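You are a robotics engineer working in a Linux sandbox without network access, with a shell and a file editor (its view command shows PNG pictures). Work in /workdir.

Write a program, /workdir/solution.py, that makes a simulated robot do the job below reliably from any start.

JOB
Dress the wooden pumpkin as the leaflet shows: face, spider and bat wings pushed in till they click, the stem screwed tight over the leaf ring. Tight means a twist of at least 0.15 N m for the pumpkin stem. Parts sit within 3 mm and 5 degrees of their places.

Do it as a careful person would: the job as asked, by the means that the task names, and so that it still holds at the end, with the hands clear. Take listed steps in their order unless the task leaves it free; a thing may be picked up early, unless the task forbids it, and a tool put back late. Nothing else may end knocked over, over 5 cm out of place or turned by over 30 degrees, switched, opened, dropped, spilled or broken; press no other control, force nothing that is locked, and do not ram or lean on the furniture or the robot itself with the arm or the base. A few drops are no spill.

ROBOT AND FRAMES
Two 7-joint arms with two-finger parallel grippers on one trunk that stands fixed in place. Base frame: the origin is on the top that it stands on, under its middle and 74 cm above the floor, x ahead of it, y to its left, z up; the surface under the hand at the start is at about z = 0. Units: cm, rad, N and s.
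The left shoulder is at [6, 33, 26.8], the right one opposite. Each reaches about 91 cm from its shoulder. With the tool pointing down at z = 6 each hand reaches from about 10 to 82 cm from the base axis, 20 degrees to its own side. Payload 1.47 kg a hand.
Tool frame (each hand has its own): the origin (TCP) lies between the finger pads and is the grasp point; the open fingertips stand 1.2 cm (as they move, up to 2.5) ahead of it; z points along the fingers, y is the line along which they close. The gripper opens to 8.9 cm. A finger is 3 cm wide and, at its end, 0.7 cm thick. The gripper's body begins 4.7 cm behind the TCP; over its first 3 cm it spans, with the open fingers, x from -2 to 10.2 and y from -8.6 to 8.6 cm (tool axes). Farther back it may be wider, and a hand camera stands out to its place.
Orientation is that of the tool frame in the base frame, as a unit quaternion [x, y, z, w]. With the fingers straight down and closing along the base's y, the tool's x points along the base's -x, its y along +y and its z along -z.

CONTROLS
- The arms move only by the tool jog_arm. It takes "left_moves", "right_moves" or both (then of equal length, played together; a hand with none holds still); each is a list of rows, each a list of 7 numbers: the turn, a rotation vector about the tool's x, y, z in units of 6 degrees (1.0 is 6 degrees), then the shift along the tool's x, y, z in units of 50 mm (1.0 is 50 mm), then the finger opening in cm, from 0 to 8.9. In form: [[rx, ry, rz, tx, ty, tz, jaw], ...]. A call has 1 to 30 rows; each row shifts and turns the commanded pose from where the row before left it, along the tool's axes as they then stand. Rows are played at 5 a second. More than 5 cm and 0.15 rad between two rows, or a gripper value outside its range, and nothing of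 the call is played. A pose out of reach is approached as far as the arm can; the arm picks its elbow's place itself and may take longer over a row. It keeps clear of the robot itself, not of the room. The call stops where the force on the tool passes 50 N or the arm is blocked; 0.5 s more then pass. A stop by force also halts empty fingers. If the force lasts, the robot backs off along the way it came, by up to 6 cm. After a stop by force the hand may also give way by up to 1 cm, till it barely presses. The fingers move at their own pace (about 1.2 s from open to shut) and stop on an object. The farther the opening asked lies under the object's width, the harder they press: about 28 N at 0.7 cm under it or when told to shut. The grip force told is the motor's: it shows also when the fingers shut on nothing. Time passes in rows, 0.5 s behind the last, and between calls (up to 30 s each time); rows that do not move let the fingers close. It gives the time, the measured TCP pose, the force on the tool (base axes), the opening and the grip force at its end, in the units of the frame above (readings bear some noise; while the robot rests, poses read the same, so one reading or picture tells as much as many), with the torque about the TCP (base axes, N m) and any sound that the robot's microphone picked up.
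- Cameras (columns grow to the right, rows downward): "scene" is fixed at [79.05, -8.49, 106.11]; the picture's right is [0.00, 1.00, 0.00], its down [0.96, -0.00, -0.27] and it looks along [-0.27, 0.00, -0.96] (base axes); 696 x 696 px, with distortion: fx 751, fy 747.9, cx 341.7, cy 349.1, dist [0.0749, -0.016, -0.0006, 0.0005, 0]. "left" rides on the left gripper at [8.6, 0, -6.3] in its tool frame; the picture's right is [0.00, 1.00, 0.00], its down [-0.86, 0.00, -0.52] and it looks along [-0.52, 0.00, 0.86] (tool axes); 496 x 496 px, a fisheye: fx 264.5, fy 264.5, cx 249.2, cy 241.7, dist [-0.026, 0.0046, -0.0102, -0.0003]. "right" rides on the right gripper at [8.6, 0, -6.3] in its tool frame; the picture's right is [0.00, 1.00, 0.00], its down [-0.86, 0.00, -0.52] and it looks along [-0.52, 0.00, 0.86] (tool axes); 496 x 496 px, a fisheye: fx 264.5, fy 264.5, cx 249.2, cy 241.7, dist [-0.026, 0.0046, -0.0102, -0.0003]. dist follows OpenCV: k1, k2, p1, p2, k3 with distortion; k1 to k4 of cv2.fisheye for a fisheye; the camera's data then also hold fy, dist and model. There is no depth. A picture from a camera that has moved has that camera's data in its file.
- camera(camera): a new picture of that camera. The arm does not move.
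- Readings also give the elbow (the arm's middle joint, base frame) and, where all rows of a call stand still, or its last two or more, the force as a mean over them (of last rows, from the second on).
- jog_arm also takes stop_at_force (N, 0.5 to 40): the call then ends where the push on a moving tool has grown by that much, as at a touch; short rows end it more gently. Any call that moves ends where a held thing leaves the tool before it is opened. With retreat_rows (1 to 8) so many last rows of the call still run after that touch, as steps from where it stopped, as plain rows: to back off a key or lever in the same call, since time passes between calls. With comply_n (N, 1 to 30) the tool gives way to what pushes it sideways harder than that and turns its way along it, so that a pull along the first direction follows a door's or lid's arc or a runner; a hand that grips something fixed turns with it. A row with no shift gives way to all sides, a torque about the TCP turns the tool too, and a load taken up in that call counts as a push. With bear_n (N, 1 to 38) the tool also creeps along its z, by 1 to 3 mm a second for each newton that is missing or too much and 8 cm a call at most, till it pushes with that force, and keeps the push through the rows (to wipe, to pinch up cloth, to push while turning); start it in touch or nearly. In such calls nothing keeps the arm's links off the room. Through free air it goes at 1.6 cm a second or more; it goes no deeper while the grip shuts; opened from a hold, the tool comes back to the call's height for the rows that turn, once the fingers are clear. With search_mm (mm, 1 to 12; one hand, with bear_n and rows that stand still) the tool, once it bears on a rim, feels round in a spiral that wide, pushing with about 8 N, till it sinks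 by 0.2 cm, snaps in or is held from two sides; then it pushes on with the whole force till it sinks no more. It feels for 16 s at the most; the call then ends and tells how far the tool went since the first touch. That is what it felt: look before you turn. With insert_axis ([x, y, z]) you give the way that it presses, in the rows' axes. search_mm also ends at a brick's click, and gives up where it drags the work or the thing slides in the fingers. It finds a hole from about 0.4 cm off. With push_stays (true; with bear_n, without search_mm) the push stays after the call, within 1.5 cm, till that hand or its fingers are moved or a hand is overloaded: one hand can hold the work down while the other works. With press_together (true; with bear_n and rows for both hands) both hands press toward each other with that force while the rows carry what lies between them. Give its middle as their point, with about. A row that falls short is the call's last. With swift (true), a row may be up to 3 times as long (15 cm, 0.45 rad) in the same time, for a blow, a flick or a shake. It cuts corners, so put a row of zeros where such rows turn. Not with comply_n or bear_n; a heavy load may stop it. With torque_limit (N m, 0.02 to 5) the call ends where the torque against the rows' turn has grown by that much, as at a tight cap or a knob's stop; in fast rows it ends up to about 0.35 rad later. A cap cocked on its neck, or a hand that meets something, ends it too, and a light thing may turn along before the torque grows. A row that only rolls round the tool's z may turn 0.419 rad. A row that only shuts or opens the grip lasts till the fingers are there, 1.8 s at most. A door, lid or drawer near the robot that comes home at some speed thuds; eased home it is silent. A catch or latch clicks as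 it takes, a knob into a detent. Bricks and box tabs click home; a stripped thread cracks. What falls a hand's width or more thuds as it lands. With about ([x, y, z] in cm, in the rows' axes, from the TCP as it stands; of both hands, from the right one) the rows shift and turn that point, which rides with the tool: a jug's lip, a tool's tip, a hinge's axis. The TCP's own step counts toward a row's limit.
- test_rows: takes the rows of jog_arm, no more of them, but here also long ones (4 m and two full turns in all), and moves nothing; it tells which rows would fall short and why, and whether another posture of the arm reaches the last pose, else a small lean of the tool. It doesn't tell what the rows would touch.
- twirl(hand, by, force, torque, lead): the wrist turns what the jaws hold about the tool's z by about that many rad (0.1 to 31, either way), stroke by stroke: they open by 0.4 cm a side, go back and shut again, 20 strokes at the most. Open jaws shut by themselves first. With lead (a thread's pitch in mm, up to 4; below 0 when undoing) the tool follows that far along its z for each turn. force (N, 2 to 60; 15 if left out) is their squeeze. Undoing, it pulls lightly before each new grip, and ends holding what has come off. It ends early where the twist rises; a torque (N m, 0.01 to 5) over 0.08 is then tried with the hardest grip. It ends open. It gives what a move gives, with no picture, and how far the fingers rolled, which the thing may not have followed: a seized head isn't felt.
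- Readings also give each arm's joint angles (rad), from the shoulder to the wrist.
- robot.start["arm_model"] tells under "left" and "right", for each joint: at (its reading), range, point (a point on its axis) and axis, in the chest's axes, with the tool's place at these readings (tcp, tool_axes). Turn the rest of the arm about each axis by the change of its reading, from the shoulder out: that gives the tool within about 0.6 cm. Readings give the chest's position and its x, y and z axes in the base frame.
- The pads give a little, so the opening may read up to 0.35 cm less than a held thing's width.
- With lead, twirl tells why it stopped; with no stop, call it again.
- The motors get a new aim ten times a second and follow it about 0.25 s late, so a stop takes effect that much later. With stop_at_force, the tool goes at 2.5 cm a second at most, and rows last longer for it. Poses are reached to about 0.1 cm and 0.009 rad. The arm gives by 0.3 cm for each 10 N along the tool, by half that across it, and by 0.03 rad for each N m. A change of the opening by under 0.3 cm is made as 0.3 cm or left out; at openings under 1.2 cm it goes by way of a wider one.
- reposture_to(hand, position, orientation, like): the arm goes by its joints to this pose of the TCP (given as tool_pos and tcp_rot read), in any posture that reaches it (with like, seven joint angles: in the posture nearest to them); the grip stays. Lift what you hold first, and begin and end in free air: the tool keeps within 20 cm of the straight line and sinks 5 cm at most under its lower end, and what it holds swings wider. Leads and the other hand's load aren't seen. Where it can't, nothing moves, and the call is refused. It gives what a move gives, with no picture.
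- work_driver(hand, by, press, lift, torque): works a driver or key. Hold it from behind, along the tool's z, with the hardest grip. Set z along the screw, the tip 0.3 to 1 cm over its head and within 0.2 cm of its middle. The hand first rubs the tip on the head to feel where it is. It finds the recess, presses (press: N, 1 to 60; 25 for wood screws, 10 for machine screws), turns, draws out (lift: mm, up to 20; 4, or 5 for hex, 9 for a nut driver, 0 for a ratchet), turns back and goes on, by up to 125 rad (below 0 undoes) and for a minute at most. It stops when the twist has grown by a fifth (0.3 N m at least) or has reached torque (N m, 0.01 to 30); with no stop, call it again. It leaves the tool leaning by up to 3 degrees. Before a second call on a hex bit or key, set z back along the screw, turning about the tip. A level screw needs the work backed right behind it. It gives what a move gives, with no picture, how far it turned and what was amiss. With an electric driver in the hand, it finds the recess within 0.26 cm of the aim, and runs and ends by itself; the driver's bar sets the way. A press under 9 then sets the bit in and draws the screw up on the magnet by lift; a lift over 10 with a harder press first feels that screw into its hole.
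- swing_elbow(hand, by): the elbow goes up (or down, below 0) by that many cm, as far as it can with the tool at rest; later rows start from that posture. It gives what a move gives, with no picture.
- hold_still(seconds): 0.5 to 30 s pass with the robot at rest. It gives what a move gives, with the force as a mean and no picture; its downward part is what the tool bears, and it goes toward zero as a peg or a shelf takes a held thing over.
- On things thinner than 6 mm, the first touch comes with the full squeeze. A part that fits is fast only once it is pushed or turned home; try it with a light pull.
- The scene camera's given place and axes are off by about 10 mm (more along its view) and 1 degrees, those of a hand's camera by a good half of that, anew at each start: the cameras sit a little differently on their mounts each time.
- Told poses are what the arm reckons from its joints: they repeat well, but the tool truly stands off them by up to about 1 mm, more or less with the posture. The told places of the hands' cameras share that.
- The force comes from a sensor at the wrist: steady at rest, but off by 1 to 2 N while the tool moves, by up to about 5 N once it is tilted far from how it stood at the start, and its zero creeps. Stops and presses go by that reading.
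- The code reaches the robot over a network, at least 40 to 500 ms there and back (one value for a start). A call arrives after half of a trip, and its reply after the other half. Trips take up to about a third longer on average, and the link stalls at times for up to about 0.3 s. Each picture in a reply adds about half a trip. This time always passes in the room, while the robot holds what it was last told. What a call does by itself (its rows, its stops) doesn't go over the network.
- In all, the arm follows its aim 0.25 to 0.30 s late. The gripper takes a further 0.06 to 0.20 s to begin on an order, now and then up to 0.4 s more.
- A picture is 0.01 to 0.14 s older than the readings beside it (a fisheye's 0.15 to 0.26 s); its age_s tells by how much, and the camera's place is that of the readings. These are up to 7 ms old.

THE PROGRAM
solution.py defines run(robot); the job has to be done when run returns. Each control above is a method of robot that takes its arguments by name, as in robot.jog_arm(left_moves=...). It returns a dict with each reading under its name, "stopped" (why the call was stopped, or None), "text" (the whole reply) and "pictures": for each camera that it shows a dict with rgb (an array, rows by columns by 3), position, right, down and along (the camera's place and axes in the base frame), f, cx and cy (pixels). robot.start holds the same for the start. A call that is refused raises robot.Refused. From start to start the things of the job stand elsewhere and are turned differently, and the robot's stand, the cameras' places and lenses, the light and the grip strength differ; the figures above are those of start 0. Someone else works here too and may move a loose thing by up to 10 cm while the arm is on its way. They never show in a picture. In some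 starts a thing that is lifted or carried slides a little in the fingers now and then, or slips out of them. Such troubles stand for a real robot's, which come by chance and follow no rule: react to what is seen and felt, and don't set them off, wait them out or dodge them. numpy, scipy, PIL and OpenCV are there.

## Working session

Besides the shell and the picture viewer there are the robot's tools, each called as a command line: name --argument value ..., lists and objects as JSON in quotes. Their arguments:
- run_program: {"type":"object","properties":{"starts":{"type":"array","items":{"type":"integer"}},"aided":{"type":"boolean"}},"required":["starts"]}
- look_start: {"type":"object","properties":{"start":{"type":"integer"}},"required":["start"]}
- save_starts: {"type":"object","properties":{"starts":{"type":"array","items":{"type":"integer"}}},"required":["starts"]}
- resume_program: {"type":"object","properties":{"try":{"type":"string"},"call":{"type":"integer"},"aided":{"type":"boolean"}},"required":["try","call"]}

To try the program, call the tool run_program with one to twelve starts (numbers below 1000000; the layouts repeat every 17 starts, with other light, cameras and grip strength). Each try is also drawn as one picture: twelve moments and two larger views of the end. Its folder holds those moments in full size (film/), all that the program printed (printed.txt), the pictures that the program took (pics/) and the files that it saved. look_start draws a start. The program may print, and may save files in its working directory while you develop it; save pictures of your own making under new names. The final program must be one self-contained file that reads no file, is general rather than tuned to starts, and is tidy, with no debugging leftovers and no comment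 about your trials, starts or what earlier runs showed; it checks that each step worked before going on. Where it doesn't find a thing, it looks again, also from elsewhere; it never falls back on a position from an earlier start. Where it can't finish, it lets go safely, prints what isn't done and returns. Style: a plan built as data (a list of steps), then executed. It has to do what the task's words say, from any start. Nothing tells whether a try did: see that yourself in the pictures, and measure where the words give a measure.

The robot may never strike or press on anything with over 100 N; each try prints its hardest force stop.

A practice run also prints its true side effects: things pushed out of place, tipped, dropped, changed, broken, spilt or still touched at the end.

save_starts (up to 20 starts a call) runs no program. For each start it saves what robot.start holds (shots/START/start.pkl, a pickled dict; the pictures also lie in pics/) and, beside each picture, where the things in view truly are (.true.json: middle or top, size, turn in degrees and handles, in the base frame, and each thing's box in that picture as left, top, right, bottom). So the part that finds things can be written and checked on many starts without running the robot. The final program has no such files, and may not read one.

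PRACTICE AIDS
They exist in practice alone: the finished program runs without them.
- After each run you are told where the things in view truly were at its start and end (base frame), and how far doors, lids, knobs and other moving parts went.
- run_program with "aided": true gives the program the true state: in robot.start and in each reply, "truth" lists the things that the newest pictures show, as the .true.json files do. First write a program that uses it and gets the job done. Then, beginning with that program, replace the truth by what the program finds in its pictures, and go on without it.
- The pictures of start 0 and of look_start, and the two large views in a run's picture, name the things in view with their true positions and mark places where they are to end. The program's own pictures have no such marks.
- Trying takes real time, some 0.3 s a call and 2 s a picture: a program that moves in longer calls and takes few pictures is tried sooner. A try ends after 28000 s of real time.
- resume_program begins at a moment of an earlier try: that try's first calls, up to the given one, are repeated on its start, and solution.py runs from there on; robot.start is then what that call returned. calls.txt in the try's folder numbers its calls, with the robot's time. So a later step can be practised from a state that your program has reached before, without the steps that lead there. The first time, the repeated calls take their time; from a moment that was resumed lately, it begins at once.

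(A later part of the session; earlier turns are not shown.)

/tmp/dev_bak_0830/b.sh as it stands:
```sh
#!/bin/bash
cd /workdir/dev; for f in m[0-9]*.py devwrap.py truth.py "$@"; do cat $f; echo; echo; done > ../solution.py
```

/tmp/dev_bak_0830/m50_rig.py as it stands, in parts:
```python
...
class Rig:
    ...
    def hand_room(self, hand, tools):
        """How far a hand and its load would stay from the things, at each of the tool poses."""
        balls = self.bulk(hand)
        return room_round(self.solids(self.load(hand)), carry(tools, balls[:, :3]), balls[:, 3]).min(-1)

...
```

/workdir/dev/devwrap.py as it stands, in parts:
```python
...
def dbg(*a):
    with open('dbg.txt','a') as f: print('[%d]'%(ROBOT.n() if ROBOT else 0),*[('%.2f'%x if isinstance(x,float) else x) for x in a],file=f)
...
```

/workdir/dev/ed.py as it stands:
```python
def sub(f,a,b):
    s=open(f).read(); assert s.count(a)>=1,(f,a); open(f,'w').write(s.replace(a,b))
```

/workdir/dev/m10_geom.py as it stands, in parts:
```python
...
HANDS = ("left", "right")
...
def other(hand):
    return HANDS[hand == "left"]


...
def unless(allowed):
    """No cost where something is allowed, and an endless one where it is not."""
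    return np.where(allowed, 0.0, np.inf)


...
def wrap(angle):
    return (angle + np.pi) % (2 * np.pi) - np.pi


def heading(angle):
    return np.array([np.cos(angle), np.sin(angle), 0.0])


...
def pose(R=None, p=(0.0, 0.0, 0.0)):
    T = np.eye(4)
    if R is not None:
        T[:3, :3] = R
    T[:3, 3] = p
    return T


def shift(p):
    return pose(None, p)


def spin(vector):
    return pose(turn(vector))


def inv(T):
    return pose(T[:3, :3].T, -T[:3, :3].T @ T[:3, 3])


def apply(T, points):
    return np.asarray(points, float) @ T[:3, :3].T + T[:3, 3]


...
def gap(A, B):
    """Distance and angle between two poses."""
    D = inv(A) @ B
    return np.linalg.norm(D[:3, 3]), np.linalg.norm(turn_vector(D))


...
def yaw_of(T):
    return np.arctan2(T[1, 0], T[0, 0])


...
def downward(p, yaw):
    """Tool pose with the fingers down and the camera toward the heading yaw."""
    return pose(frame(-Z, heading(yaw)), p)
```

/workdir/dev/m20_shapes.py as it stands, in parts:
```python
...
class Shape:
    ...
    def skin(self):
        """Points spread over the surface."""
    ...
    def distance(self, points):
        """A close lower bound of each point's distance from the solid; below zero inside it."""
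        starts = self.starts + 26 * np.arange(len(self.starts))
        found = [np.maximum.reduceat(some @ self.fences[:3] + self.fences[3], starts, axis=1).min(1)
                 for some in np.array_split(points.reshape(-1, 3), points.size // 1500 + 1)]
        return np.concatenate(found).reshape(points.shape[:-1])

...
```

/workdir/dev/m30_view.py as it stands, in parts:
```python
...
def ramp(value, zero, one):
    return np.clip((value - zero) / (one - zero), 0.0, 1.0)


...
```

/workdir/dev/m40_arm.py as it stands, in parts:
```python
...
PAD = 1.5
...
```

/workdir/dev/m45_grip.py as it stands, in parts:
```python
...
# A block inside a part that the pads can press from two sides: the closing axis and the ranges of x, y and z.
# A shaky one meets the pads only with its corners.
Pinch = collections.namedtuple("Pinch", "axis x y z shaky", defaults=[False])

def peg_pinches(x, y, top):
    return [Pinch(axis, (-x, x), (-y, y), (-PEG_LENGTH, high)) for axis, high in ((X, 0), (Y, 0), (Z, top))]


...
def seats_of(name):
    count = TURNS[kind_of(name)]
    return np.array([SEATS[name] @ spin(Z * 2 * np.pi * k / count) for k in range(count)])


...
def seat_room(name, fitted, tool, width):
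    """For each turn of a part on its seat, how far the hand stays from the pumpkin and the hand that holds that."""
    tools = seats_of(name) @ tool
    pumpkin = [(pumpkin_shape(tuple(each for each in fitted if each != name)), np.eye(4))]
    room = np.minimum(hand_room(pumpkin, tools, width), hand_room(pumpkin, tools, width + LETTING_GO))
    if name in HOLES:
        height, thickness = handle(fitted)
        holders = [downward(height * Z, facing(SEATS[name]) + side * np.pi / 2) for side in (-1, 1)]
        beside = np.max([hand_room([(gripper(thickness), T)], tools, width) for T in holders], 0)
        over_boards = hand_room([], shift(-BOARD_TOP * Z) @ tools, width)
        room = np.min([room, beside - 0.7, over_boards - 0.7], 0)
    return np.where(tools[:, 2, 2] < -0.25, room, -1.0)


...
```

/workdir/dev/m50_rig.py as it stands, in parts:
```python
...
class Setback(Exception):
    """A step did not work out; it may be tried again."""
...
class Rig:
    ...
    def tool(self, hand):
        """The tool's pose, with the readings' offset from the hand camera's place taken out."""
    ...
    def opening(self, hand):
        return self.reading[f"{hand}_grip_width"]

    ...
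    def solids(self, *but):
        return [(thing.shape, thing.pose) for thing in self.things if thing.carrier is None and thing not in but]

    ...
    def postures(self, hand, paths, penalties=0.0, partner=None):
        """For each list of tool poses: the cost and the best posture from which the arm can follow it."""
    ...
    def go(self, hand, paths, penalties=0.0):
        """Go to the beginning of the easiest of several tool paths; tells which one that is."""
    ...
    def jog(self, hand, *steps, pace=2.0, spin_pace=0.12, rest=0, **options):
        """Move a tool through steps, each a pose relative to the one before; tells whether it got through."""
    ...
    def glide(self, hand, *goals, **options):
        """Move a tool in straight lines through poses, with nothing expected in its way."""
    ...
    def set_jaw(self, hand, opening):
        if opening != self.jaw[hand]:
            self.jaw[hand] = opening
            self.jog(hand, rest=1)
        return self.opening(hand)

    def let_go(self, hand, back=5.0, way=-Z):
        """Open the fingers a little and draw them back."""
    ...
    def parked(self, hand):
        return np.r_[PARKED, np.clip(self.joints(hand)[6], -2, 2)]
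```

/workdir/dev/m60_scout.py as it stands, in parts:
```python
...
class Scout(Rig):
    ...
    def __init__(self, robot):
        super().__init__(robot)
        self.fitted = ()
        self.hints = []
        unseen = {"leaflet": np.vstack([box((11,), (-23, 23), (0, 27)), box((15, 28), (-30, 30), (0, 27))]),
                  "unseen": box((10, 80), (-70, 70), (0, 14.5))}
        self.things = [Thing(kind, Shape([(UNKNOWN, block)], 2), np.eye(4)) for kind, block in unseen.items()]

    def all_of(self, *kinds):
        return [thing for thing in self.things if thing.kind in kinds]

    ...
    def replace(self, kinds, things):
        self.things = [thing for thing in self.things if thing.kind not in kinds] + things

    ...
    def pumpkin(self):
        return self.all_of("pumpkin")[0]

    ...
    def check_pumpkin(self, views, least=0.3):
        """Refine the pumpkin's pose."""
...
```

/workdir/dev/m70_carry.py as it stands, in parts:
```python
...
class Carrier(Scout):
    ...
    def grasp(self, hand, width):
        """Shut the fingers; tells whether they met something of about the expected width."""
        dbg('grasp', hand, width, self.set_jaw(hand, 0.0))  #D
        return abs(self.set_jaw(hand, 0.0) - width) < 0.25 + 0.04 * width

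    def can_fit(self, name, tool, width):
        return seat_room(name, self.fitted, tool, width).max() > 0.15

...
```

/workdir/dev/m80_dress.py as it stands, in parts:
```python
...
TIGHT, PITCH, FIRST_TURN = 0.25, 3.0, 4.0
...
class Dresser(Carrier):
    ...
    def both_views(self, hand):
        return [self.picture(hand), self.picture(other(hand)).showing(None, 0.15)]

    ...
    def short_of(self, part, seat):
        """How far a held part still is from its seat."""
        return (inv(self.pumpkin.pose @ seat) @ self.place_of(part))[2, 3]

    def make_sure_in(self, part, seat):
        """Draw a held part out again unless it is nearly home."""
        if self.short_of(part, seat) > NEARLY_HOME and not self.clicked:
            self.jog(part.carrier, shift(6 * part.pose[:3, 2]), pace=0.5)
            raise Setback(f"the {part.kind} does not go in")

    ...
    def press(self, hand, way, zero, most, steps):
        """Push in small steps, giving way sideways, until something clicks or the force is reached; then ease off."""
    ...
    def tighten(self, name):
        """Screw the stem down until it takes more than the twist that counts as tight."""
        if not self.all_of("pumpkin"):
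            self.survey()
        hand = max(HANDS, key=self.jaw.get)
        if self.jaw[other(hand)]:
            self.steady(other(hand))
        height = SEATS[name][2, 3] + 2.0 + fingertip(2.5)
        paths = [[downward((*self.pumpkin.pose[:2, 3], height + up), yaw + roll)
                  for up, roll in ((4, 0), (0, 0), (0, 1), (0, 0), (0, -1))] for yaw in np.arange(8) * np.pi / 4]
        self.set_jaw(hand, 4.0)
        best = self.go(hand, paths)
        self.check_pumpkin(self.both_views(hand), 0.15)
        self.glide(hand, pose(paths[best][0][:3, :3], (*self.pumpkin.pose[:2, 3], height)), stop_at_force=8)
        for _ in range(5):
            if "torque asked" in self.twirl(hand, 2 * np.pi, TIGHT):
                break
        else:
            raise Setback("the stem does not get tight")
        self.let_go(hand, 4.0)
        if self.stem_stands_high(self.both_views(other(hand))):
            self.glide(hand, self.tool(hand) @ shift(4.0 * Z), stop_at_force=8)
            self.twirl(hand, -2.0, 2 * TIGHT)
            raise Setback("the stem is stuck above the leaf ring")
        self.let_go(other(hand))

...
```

View /tmp/a.png

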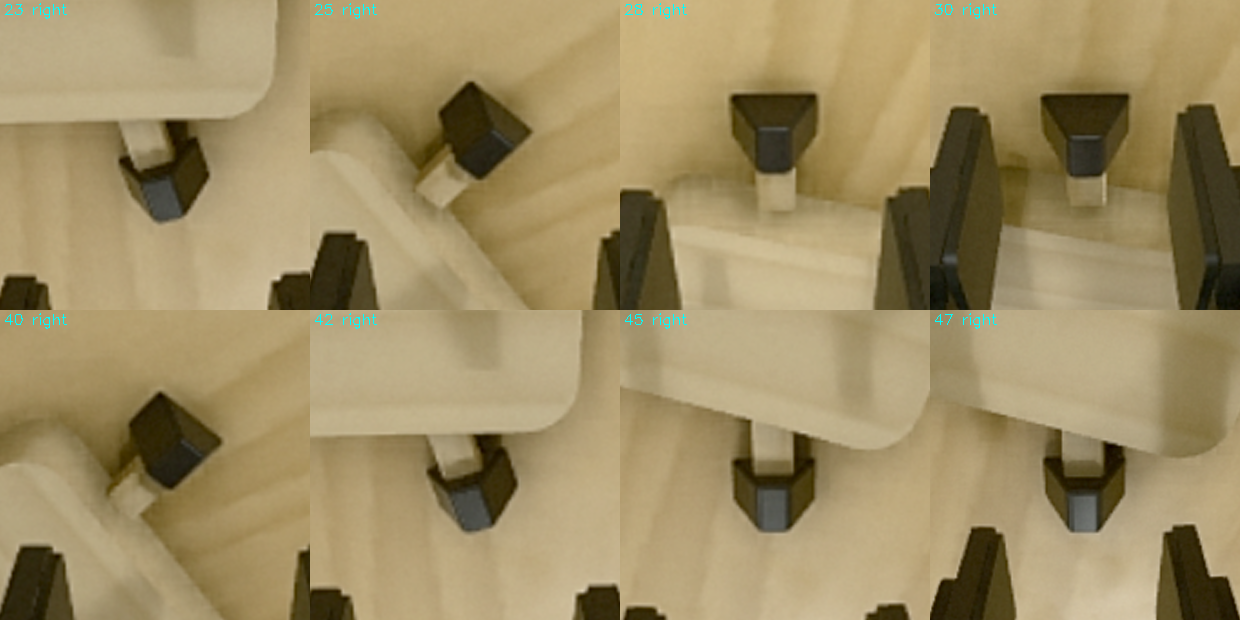

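```bash
cd /workdir/dev; mkdir -p bak2; cp m[0-9]*.py bak2/; python - <<'E'
from ed import sub
# grips
sub('m45_grip.py','''# A shaky one meets the pads only with its corners.
Pinch = collections.namedtuple("Pinch", "axis x y z shaky", defaults=[False])''','''Pinch = collections.namedtuple("Pinch", "axis x y z")''')
sub('m45_grip.py''' '.strip(),''', Pinch(X, (-1.19, 1.19), (-0.87, 0.1), (0, 1.3), True),
             *peg_pinches''',''', *peg_pinches''')
sub('m45_grip.py','''(1.5, 4.5)), peg_pinches(0.4, 0.6, 0)[1]],''','''(1.5, 4.5)), Pinch(Y, (-0.57, 0.57), (-1.95, 2.8), (3.0, 3.6)),
             peg_pinches(0.38, 0.57, 0)[1]],''')
sub('m45_grip.py','for axis, *ranges, shaky in','for axis, *ranges in')
sub('m45_grip.py','cost, *uses = (rating[0] + 6, False, False) if shaky else rating','cost, *uses = rating')
sub('m45_grip.py','''    under = (np.abs(x) < PAD + 0.27) & (z < tip + 0.27)
    if (under & (np.abs(y) > width / 2 + 0.1)).any() or z.min() < -4.0:
        return None
''','''    beside = np.abs(x[(z < tip + 0.27) & (np.abs(y) > width / 2 + 0.1)]).min(initial=np.inf) - PAD
    if beside < 0.27 or z.min() < -4.0:
        return None
''')
sub('m45_grip.py','''    return cost + hindrance, fitting, passing''','''    return cost + hindrance + 0.8 * ramp(beside, 0.55, 0.27), fitting, passing''')
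sub('m45_grip.py','''    return np.where(tools[:, 2, 2] < -0.25, room, -1.0)''','''    return np.where(tools[:, 2, 2] < -0.25 + 0.15 * held, room, -1.0)''')
sub('m45_grip.py','''def seat_room(name, fitted, tool, width):
    """For each turn of a part on its seat, how far the hand stays from the pumpkin and the hand that holds that."""
    tools = seats_of(name) @ tool
''','''def seat_room(name, fitted, tool, width, held=False):
    """For each turn of a part on its seat, how far the hand stays from the pumpkin and the hand that holds that.

    A grip in which the part is already held is judged more mildly than one that is being planned.
    """
    tools = seats_of(name) @ shift(0.4 * held * Z) @ tool
''')
sub('m70_carry.py','''    def can_fit(self, name, tool, width):
        return seat_room(name, self.fitted, tool, width).max() > 0.15''','''    def can_fit(self, name, tool, width, held=False):
        return seat_room(name, self.fitted, tool, width, held).max() > (-0.1 if held else 0.15)''')
sub('m70_carry.py','''            tool, width = shift(0.4 * Z) @ inv(part.pose), self.opening(part.carrier)
            if seen and tool[2, 2] < -0.75 and self.can_fit(name, tool, width):''','''            tool, width = inv(part.pose), self.opening(part.carrier)
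            if seen and tool[2, 2] < -0.75 and self.can_fit(name, tool, width, held=True):''')
sub('m80_dress.py','seat_room(name, self.fitted, shift(0.4 * Z) @ inv(part.pose), self.opening(hand))','seat_room(name, self.fitted, inv(part.pose), self.opening(hand), held=True)')
# drag
s=open('m70_carry.py').read(); a=s.index('        ways = np.array([heading(k * np.pi / 8)'); b=s.index('        tools = np.array([downward(top, yaw)')
s=s[:a]+'''        pulls = np.array([heading(k * np.pi / 8) for k in range(16)])[:, None] * np.arange(10)[:, None]
        track = apply(part.pose, part.shape.corners) + pulls[:, :, None]
        around = solids if skin[:, 2].min() < 1 else self.solids(part, *self.all_of("board"))
        space = np.min([each.distance(apply(inv(T), track)) for each, T in around], (0, 3))
        rubbing = np.maximum.accumulate(min(space[0, 0], 0.3) - space, 1).clip(0)
        edgeward = (top[0] + pulls[..., 0] - max(top[0], 60)).clip(0)
        gain = (np.minimum(space, 3.5) - 0.1 * np.arange(10) - 5 * rubbing - 2 * edgeward)[:, 2:].ravel()
        pull = shift(pulls[:, 2:].reshape(-1, 3)[np.argmax(gain - self.whims(gain))])
'''+s[b:]
open('m70_carry.py','w').write(s)
sub('m70_carry.py','''        free = np.min([hand_room(self.solids(part), paths[:, k], options.opening) for k in (0, 1, 3, 4)], 0) > 0.1
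''','''        free = np.all([hand_room(self.solids(part), paths[:, k], options.opening) > least
                       for k, least in ((0, 0.35), (1, 0.1), (3, 0.1), (4, 0.1))], 0)
''')
sub('m70_carry.py','''        plans = [self.postures(hand, paths, options.cost + unless(free), self.parked(other(hand)))[0] for hand in HANDS]
''','''        penalties = options.cost + unless(free) + self.whims(options)
        plans = [self.postures(hand, paths, penalties, self.parked(other(hand)))[0] for hand in HANDS]
''')
sub('m70_carry.py','(costs[:, None] + options.cost).ravel()','(costs[:, None] + options.cost + self.whims(options)).ravel()')
sub('m50_rig.py','''        self.clicked = False
''','''        self.clicked = False
        self.setbacks = 0
''')
sub('m50_rig.py','''    # -- planning

''','''    # -- planning

    def whims(self, options):
        """Random costs that grow with each setback, so that a step is not tried in the same way over and over."""
        return self.random.uniform(0, min(0.7 * self.setbacks, 3), len(options))

''')
sub('m50_rig.py','''self.postures(hand, paths, penalties)
        for best''','''self.postures(hand, paths, penalties + self.whims(paths) / 2)
        for best''')
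sub('m60_scout.py','def check_pumpkin(self, views, least=0.3):','def check_pumpkin(self, views):')
sub('m60_scout.py','if fit.support < least:','if fit.support < 0.25:')
# dress
f='m80_dress.py'
sub(f,'''TIGHT, PITCH, FIRST_TURN = 0.25, 3.0, 4.0
NEARLY_HOME = 0.55''','''SNUG, TIGHT, PITCH, FIRST_TURN = 0.2, 0.3, 3.0, 4.0
ENTERED, NEARLY_HOME = 1.2, 0.55''')
sub(f,'''    def record(self, name, part):''','''    def __init__(self, robot):
        super().__init__(robot)
        self.flat = None

    def record(self, name, part):''')
sub(f,'''    def sweep_room(''','''    def on_top(self, height, yaw):
        """A tool pose over the pumpkin. The fingers meet a tight stem on its flats, as a grip on its corners undoes it."""
        if self.flat is not None:
            yaw += wrap(8 * (yaw_of(self.pumpkin.pose) + self.flat - yaw)) / 8
        return downward((*self.pumpkin.pose[:2, 3], height), yaw)

    def sweep_room(''')
sub(f,'''        top, paths, penalties = self.pumpkin.pose[:3, 3] + height * Z, [], []
''','''        paths, penalties = [], []
''')
sub(f,'''            end = toward + beside
            tools = [downward(top, end - swing * share) for share in np.linspace(1, 0, 7)]
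''','''            tools = [self.on_top(height, toward + beside - swing) @ spin(-a * Z) for a in np.linspace(0, swing, 7)]
''')
sub(f,'abs(np.cos(beside)) - room)','abs(np.cos(yaw_of(tools[-1]) - toward)) - room)')
sub(f,'''        self.glide(hand, pose(paths[best][0][:3, :3], (*self.pumpkin.pose[:2, 3], height)), stop_at_force=8)
        if not self.grasp(hand, width):''','''        self.glide(hand, self.on_top(height, yaw_of(paths[best][0])), stop_at_force=8)
        if not self.grasp(hand, width):''')
sub(f,'''        hand, views = part.carrier, []
        for out in''','''        hand, views, planned = part.carrier, [], self.pumpkin.pose
        for out in''')
sub(f,'''            self.check_pumpkin(views, 0.15)
''','''            self.check_pumpkin(views)
            if gap(planned, self.pumpkin.pose)[1] > 0.3:
                raise Setback("the pumpkin is not turned as it should be")
''')
sub(f,'''    def make_sure_in(self, part, seat):
        """Draw a held part out again unless it is nearly home."""
        if self.short_of(part, seat) > NEARLY_HOME and not self.clicked:
''','''    def make_sure_in(self, part, seat, most):
        """Draw a held part out again if it is too far from its seat, or if it has met nothing there."""
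        if not -NEARLY_HOME < self.short_of(part, seat) < most and not self.clicked:
''')
sub(f,'''#D
        self.make_sure_in(part, seat)
''','''#D
        self.make_sure_in(part, seat, ENTERED)
''')
sub(f,'''            self.make_sure_in(part, seat)
''','''            self.make_sure_in(part, seat, NEARLY_HOME)
''')
sub(f,'self.press(hand, way, zero, 16, 10)','self.press(hand, way, zero, 16, 16)')
s=open(f).read(); a=s.index('        paths = [[downward((*self.pumpkin.pose[:2, 3], height + up)'); b=s.index('        self.let_go(hand, 4.0)')
s=s[:a]+'''        paths = [[self.on_top(height + up, yaw) @ spin(roll * Z) for up, roll in ((4, 0), (0, 0), (0, 1), (0, 0), (0, -1))]
                 for yaw in np.arange(8) * np.pi / 4]
        self.set_jaw(hand, 4.0)
        best = self.go(hand, paths)
        self.check_pumpkin(self.both_views(hand))
        self.glide(hand, self.on_top(height, yaw_of(paths[best][0])), stop_at_force=8)
        snug = self.flat is not None
        for _ in range(7):
            if snug and self.wind(hand):
                break
            snug = "torque asked" in self.twirl(hand, 2 * np.pi, SNUG)
        else:
            raise Setback("the stem does not get tight")
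'''+s[b:]
s=s.replace('''    def twirl(self, hand, angle, torque):''','''    def wind(self, hand):
        """Twist the stem in small steps, reading the wrist at rest; tells whether it takes the full twist."""
        if not self.grasp(hand, 2.5):
            raise Setback("the fingers missed the stem")
        self.set_jaw(hand, 3.2)
        zero = self.reading[f"{hand}_moment"][2]
        self.set_jaw(hand, 0.0)
        for _ in range(16):
            self.jog(hand, spin(0.025 * Z), rest=2)
            dbg('wind', self.reading[f"{hand}_moment"][2] - zero, self.opening(hand), np.degrees(yaw_of(self.tool(hand))))  #D
            if self.reading[f"{hand}_moment"][2] - zero > TIGHT:
                self.flat = yaw_of(self.tool(hand)) - yaw_of(self.pumpkin.pose)
                return True
        return False

    def twirl(self, hand, angle, torque):''')
s=s.replace('''        if not self.grasp(hand, 2.5):
            raise Setback("the fingers missed the stem")
        self.set_jaw(hand, 3.2)
        zero = self.reading[f"{hand}_moment"][2]
        self.set_jaw(hand, 0.0)
''','''        self.jog(hand, rest=2)
        zero = self.reading[f"{hand}_moment"][2]
        if not self.grasp(hand, 2.5):
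            raise Setback("the fingers missed the stem")
''')
s=s.replace('self.twirl(hand, -2.0, 2 * TIGHT)','self.flat = None\n            self.twirl(hand, -2.0, 2 * TIGHT)')
s=s.replace('''        for done in range(tries):
            try:
                if done and done % 3 == 0:''','''        for self.setbacks in range(tries):
            try:
                if self.setbacks and self.setbacks % 3 == 0:''')
open(f,'w').write(s)
E
sed -n '/^def spider_turn/,/^def /p; /^def identify/,/^def [a-z_]*(/p; /^def refit/,/^def /p; /^def differ/,/^def /p' m35_find.py; grep -h '\] in spider' ../runs/022_start*/dbg.txt | sed 's/.*yaw//' | tr '\n' ' '
```

```text
def differ(a, b):
    """Whether two sightings tell of another kind or of another way of lying."""
    alike = (a.pose[:3, :3] * b.pose[:3, :3]).sum(0)
    return a.kind != b.kind or alike[2] < 0.9 or (a.kind not in ROUND and alike[0] < 0.9)


def lying_poses(kind, place, boards):
def refit(kind, guess, views, covers, doubt=0.3):
    """Fit a part that lies near a pose."""
    axes = frame(Z, guess[:3, 2] + 1e-3 * guess[:3, 0])
    rocking = 0.15 if kind == "mouth" and abs(guess[2, 2]) < 0.9 else 0.01
    return fit_outline(SHAPES[kind], guess, views, (doubt, doubt, 0.05, rocking, 0.01, doubt), axes, covers)


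def spider_turn(T, views, covers, most=np.pi):
def spider_turn(T, views, covers, most=np.pi):
    """Turn a spider about its peg until its legs and eyes are where the views show them: the agreement and the pose."""
    dots, paint = spider_paint()
    turned = np.array([np.roll(paint, k, axis=1) for k in range(paint.shape[1])])
    points, normals = apply(T, dots), unit(dots - np.minimum(dots[..., 2:], 0.8) * Z) @ T[:3, :3].T
    agreement, total = np.zeros(len(turned)), 1e-9
    for view in views:
        weight = ramp((unit(view.eye - points) * normals).sum(2), 0.3, 0.6) * view.shows(points, covers) + 1e-9
        a, b = (v - (v * weight).sum((-2, -1), keepdims=True) / weight.sum()
                for v in (turned, view.colour_at(view.pixels(points))[..., 2]))
        share = weight.sum() / np.linalg.norm(view.eye - T[:3, 3]) ** 2
        agreement += share * (weight * a * b).sum((1, 2)) / np.sqrt((weight * a * a).sum((1, 2)) * (weight * b * b).sum() + 1e-9)
        total += share
    angles = wrap(2 * np.pi * np.arange(len(turned)) / len(turned))
    best = (agreement - unless(np.abs(angles) <= most)).argmax()
    return agreement[best] / total, T @ spin(Z * angles[best])


def stem_ends(T, views, covers):
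def identify(place, kinds, views, covers, boards):
    """Which of some kinds of part lies at a place, and how; the likeliest first."""
    views = [view for view in views if view.shows(place + np.eye(3), covers).any()]
    views = sorted(views, key=lambda view: np.linalg.norm(view.eye - place))[:5]
    radius = max(SHAPES[kind].radius for kind in kinds) + 1.0
    patches = [Patch(view, place, radius, covers, 34) for view in views]
    rough = []
    for kind in kinds if views else ():
        shape = SHAPES[kind]
        for poses in lying_poses(kind, place, boards):
            best = max(poses, key=lambda T: sum(patch.match(shape, T) for patch in patches))
            match, centred = seek(shape, best, patches, 0.4, 0.0, 2)
            if match < -0.5 * len(patches):
                continue
            moved = centred @ inv(best)
            matches = np.array([sum(patch.match(shape, moved @ T) for patch in patches) for T in poses])
            peaks = np.flatnonzero(matches == ndimage.maximum_filter1d(matches, 5, mode="wrap"))
            rough += [(matches[i], kind, moved @ poses[i]) for i in peaks]
    sightings = []
    for _, kind, guess in sorted(rough, key=first, reverse=True)[:8]:
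        shape = SHAPES[kind]
        fit = refit(kind, seek(shape, guess, patches, 0.2, 0.2, 2)[1], views, covers)
        match = sum(patch.match(shape, fit.pose) for patch in patches) / len(patches)
        agreement, T = MARKINGS[kind](fit.pose, views, covers) if kind in MARKINGS else (0.5, fit.pose)
        sightings.append(Sighting(max(match, 0.0) * ramp(fit.support, 0.35, 1.0) * (0.25 + 1.5 * agreement), kind, T, fit.support))
    return sorted(sightings, key=first, reverse=True)


def find_parts(wanted, views, covers, boards):
 160/-50  144/146  30/37  42/44  -147/-145  145/146  162/163  -21/-31  1/0  -143/-140   File "<stdin>", line 7
    sub('m45_grip.py','''(1.5, 4.5)), peg_pinches(0.4, 0.6, 0)[1]],''','''(1.5, 4.5)), Pinch(Y, (-0.57, 0.57), (-1.95, 2.8), (3.0, 3.6)),
                                                                 ^
SyntaxError: unmatched ']'
```

```bash
cd /workdir; ls; ls dev; wc -l dev/m*.py
```

```text
dev
pics
runs
shots
solution.py
start0
v
a1.py
a10.py
a11.py
a12.py
a13.py
a14.py
a15.py
a16.py
a17.py
a18.py
a19.py
a2.py
a20.py
a21.py
a22.py
a23.py
a24.py
a25.py
a26.py
a27.py
a28.py
a29.py
a3.py
a30.py
a31.py
a32.py
a33.py
a34.py
a4.py
a40.py
a41.py
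a42.py
a43.py
a44.py
a45.py
a46.py
a5.py
a50.py
a51.py
a52.py
a53.py
a54.py
a55.py
a56.py
a57.py
a58.py
a59.py
a6.py
a60.py
a61.py
a62.py
a63.py
a64.py
a7.py
a8.py
a9.py
b.sh
bak1
bak2
base0.py
c13.pkl
cal0.py
col.npy
col2.pkl
corner.pkl
dev9.py
devwrap.py
e1.py
e10.py
e11.py
e12.py
e13.py
e14.py
e2.py
e20.py
e21.py
e3.py
e30.py
e4.py
e5.py
e6.py
e7.py
e8.py
e9.py
ed.py
f.sh
fake.py
fake2.py
furn.pkl
head0.py
id1.pkl
id2.pkl
k0.py
kin0.py
l.sh
layouts.pkl
m00_head.py
m10_geom.py
m20_shapes.py
m25_toy.py
m30_view.py
m35_find.py
m40_arm.py
m45_grip.py
m50_rig.py
m60_scout.py
m70_carry.py
m80_dress.py
m90_run.py
mont.py
mounts.pkl
o1.txt
o2.txt
old_m30.txt
sift.pkl
t0.py
t1.py
t2.py
t3.py
truth.py
view0.py
wingcases.pkl
x9.py
    18 dev/m00_head.py
   108 dev/m10_geom.py
   123 dev/m20_shapes.py
   106 dev/m25_toy.py
   311 dev/m30_view.py
   229 dev/m35_find.py
   141 dev/m40_arm.py
   119 dev/m45_grip.py
   276 dev/m50_rig.py
   177 dev/m60_scout.py
   183 dev/m70_carry.py
   326 dev/m80_dress.py
    29 dev/m90_run.py
    13 dev/mont.py
  2159 total
```

```bash
cd /workdir/dev; cat b.sh f.sh ed.py l.sh; cat m00*.py m10*.py
```

```text
#!/bin/bash
cd /workdir/dev; for f in m[0-9]*.py devwrap.py dev9.py "$@"; do cat $f; echo; echo; done > ../solution.py
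#!/bin/bash
# final build: the modules without debug lines
cd /workdir/dev; python - <<'P'
import glob,re
parts=[]
for f in sorted(glob.glob('m[0-9]*.py')):
    lines=[l for l in open(f).read().strip('\n').split('\n') if not l.rstrip().endswith('#D')]
    parts.append('\n'.join(lines))
open('../solution.py','w').write(parts[0]+'\n\n'+'\n\n\n'.join(parts[1:])+'\n')
P
python -m pyflakes ../solution.py 2>/dev/null; wc -l ../solution.py
def sub(f,a,b):
    s=open(f).read(); assert s.count(a)>=1,(f,a); open(f,'w').write(s.replace(a,b))
#!/bin/bash
# short view of a debug log: l.sh RUN [extra grep -v pattern]
sed 's/\( | \)\?stops so far: [0-9]*, the hardest at [0-9]* N//; s/  */ /g; s/\[ /[/g; s/ \]/]/g; s/-0\. /0 /g; s/\b0\./\./g; s/the force on the tool changed by as much as was asked/touch/; s/; the commanded pose.*//; s/it sank and bears again, or is held from two sides/sank/' /workdir/runs/$1/dbg.txt | grep -v "> *\$\|\] press ${P:-}\|identify [a-z]*\$${2:+\\|$2}" | cut -c1-${W:-150}
"""Dress the wooden peg pumpkin as its leaflet shows."""

import collections
import contextlib
import copy
import functools
import itertools
import time

import cv2
import numpy as np
from scipy import ndimage, signal
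from scipy.optimize import linear_sum_assignment
from scipy.sparse.csgraph import dijkstra
from scipy.spatial import ConvexHull, cKDTree
from scipy.spatial.distance import cdist
from scipy.spatial.transform import Rotation

# ---------------------------------------------------------------- geometry

HANDS = ("left", "right")
X, Y, Z = np.eye(3)


def other(hand):
    return HANDS[hand == "left"]


def side_of(hand):
    return 1.0 if hand == "left" else -1.0


def first(items):
    return items[0]


def unless(allowed):
    """No cost where something is allowed, and an endless one where it is not."""
    return np.where(allowed, 0.0, np.inf)


def unit(v):
    v = np.asarray(v, float)
    return v / np.maximum(np.linalg.norm(v, axis=-1, keepdims=True), 1e-12)


def wrap(angle):
    return (angle + np.pi) % (2 * np.pi) - np.pi


def heading(angle):
    return np.array([np.cos(angle), np.sin(angle), 0.0])


def turn(vector):
    return Rotation.from_rotvec(vector).as_matrix()


def turn_vector(R):
    return Rotation.from_matrix(R[..., :3, :3]).as_rotvec()


def pose(R=None, p=(0.0, 0.0, 0.0)):
    T = np.eye(4)
    if R is not None:
        T[:3, :3] = R
    T[:3, 3] = p
    return T


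def shift(p):
    return pose(None, p)


def spin(vector):
    return pose(turn(vector))


def inv(T):
    return pose(T[:3, :3].T, -T[:3, :3].T @ T[:3, 3])


def apply(T, points):
    return np.asarray(points, float) @ T[:3, :3].T + T[:3, 3]


def carry(poses, points):
    """The points as placed by each of many poses."""
    poses = np.asarray(poses)
    return points @ np.swapaxes(poses[..., :3, :3], -1, -2) + poses[..., None, :3, 3]


def frame(z, x):
    """Axes with the given z, and x as near to the given one as can be."""
    z = unit(z)
    x = unit(np.asarray(x, float) - z * np.dot(x, z))
    return np.column_stack([x, np.cross(z, x), z])


def nudge(T, step):
    """The pose shifted by step[:3] and turned by step[3:], in its own axes."""
    return T @ pose(turn(step[3:]), step[:3])


def gap(A, B):
    """Distance and angle between two poses."""
    D = inv(A) @ B
    return np.linalg.norm(D[:3, 3]), np.linalg.norm(turn_vector(D))


def between(A, B, share):
    D = inv(A) @ B
    return A @ pose(turn(turn_vector(D) * share), D[:3, 3] * share)


def yaw_of(T):
    return np.arctan2(T[1, 0], T[0, 0])


def upright(x, y, yaw, z=0.0):
    return pose(turn(Z * yaw), (x, y, z))


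def downward(p, yaw):
    """Tool pose with the fingers down and the camera toward the heading yaw."""
    return pose(frame(-Z, heading(yaw)), p)
```

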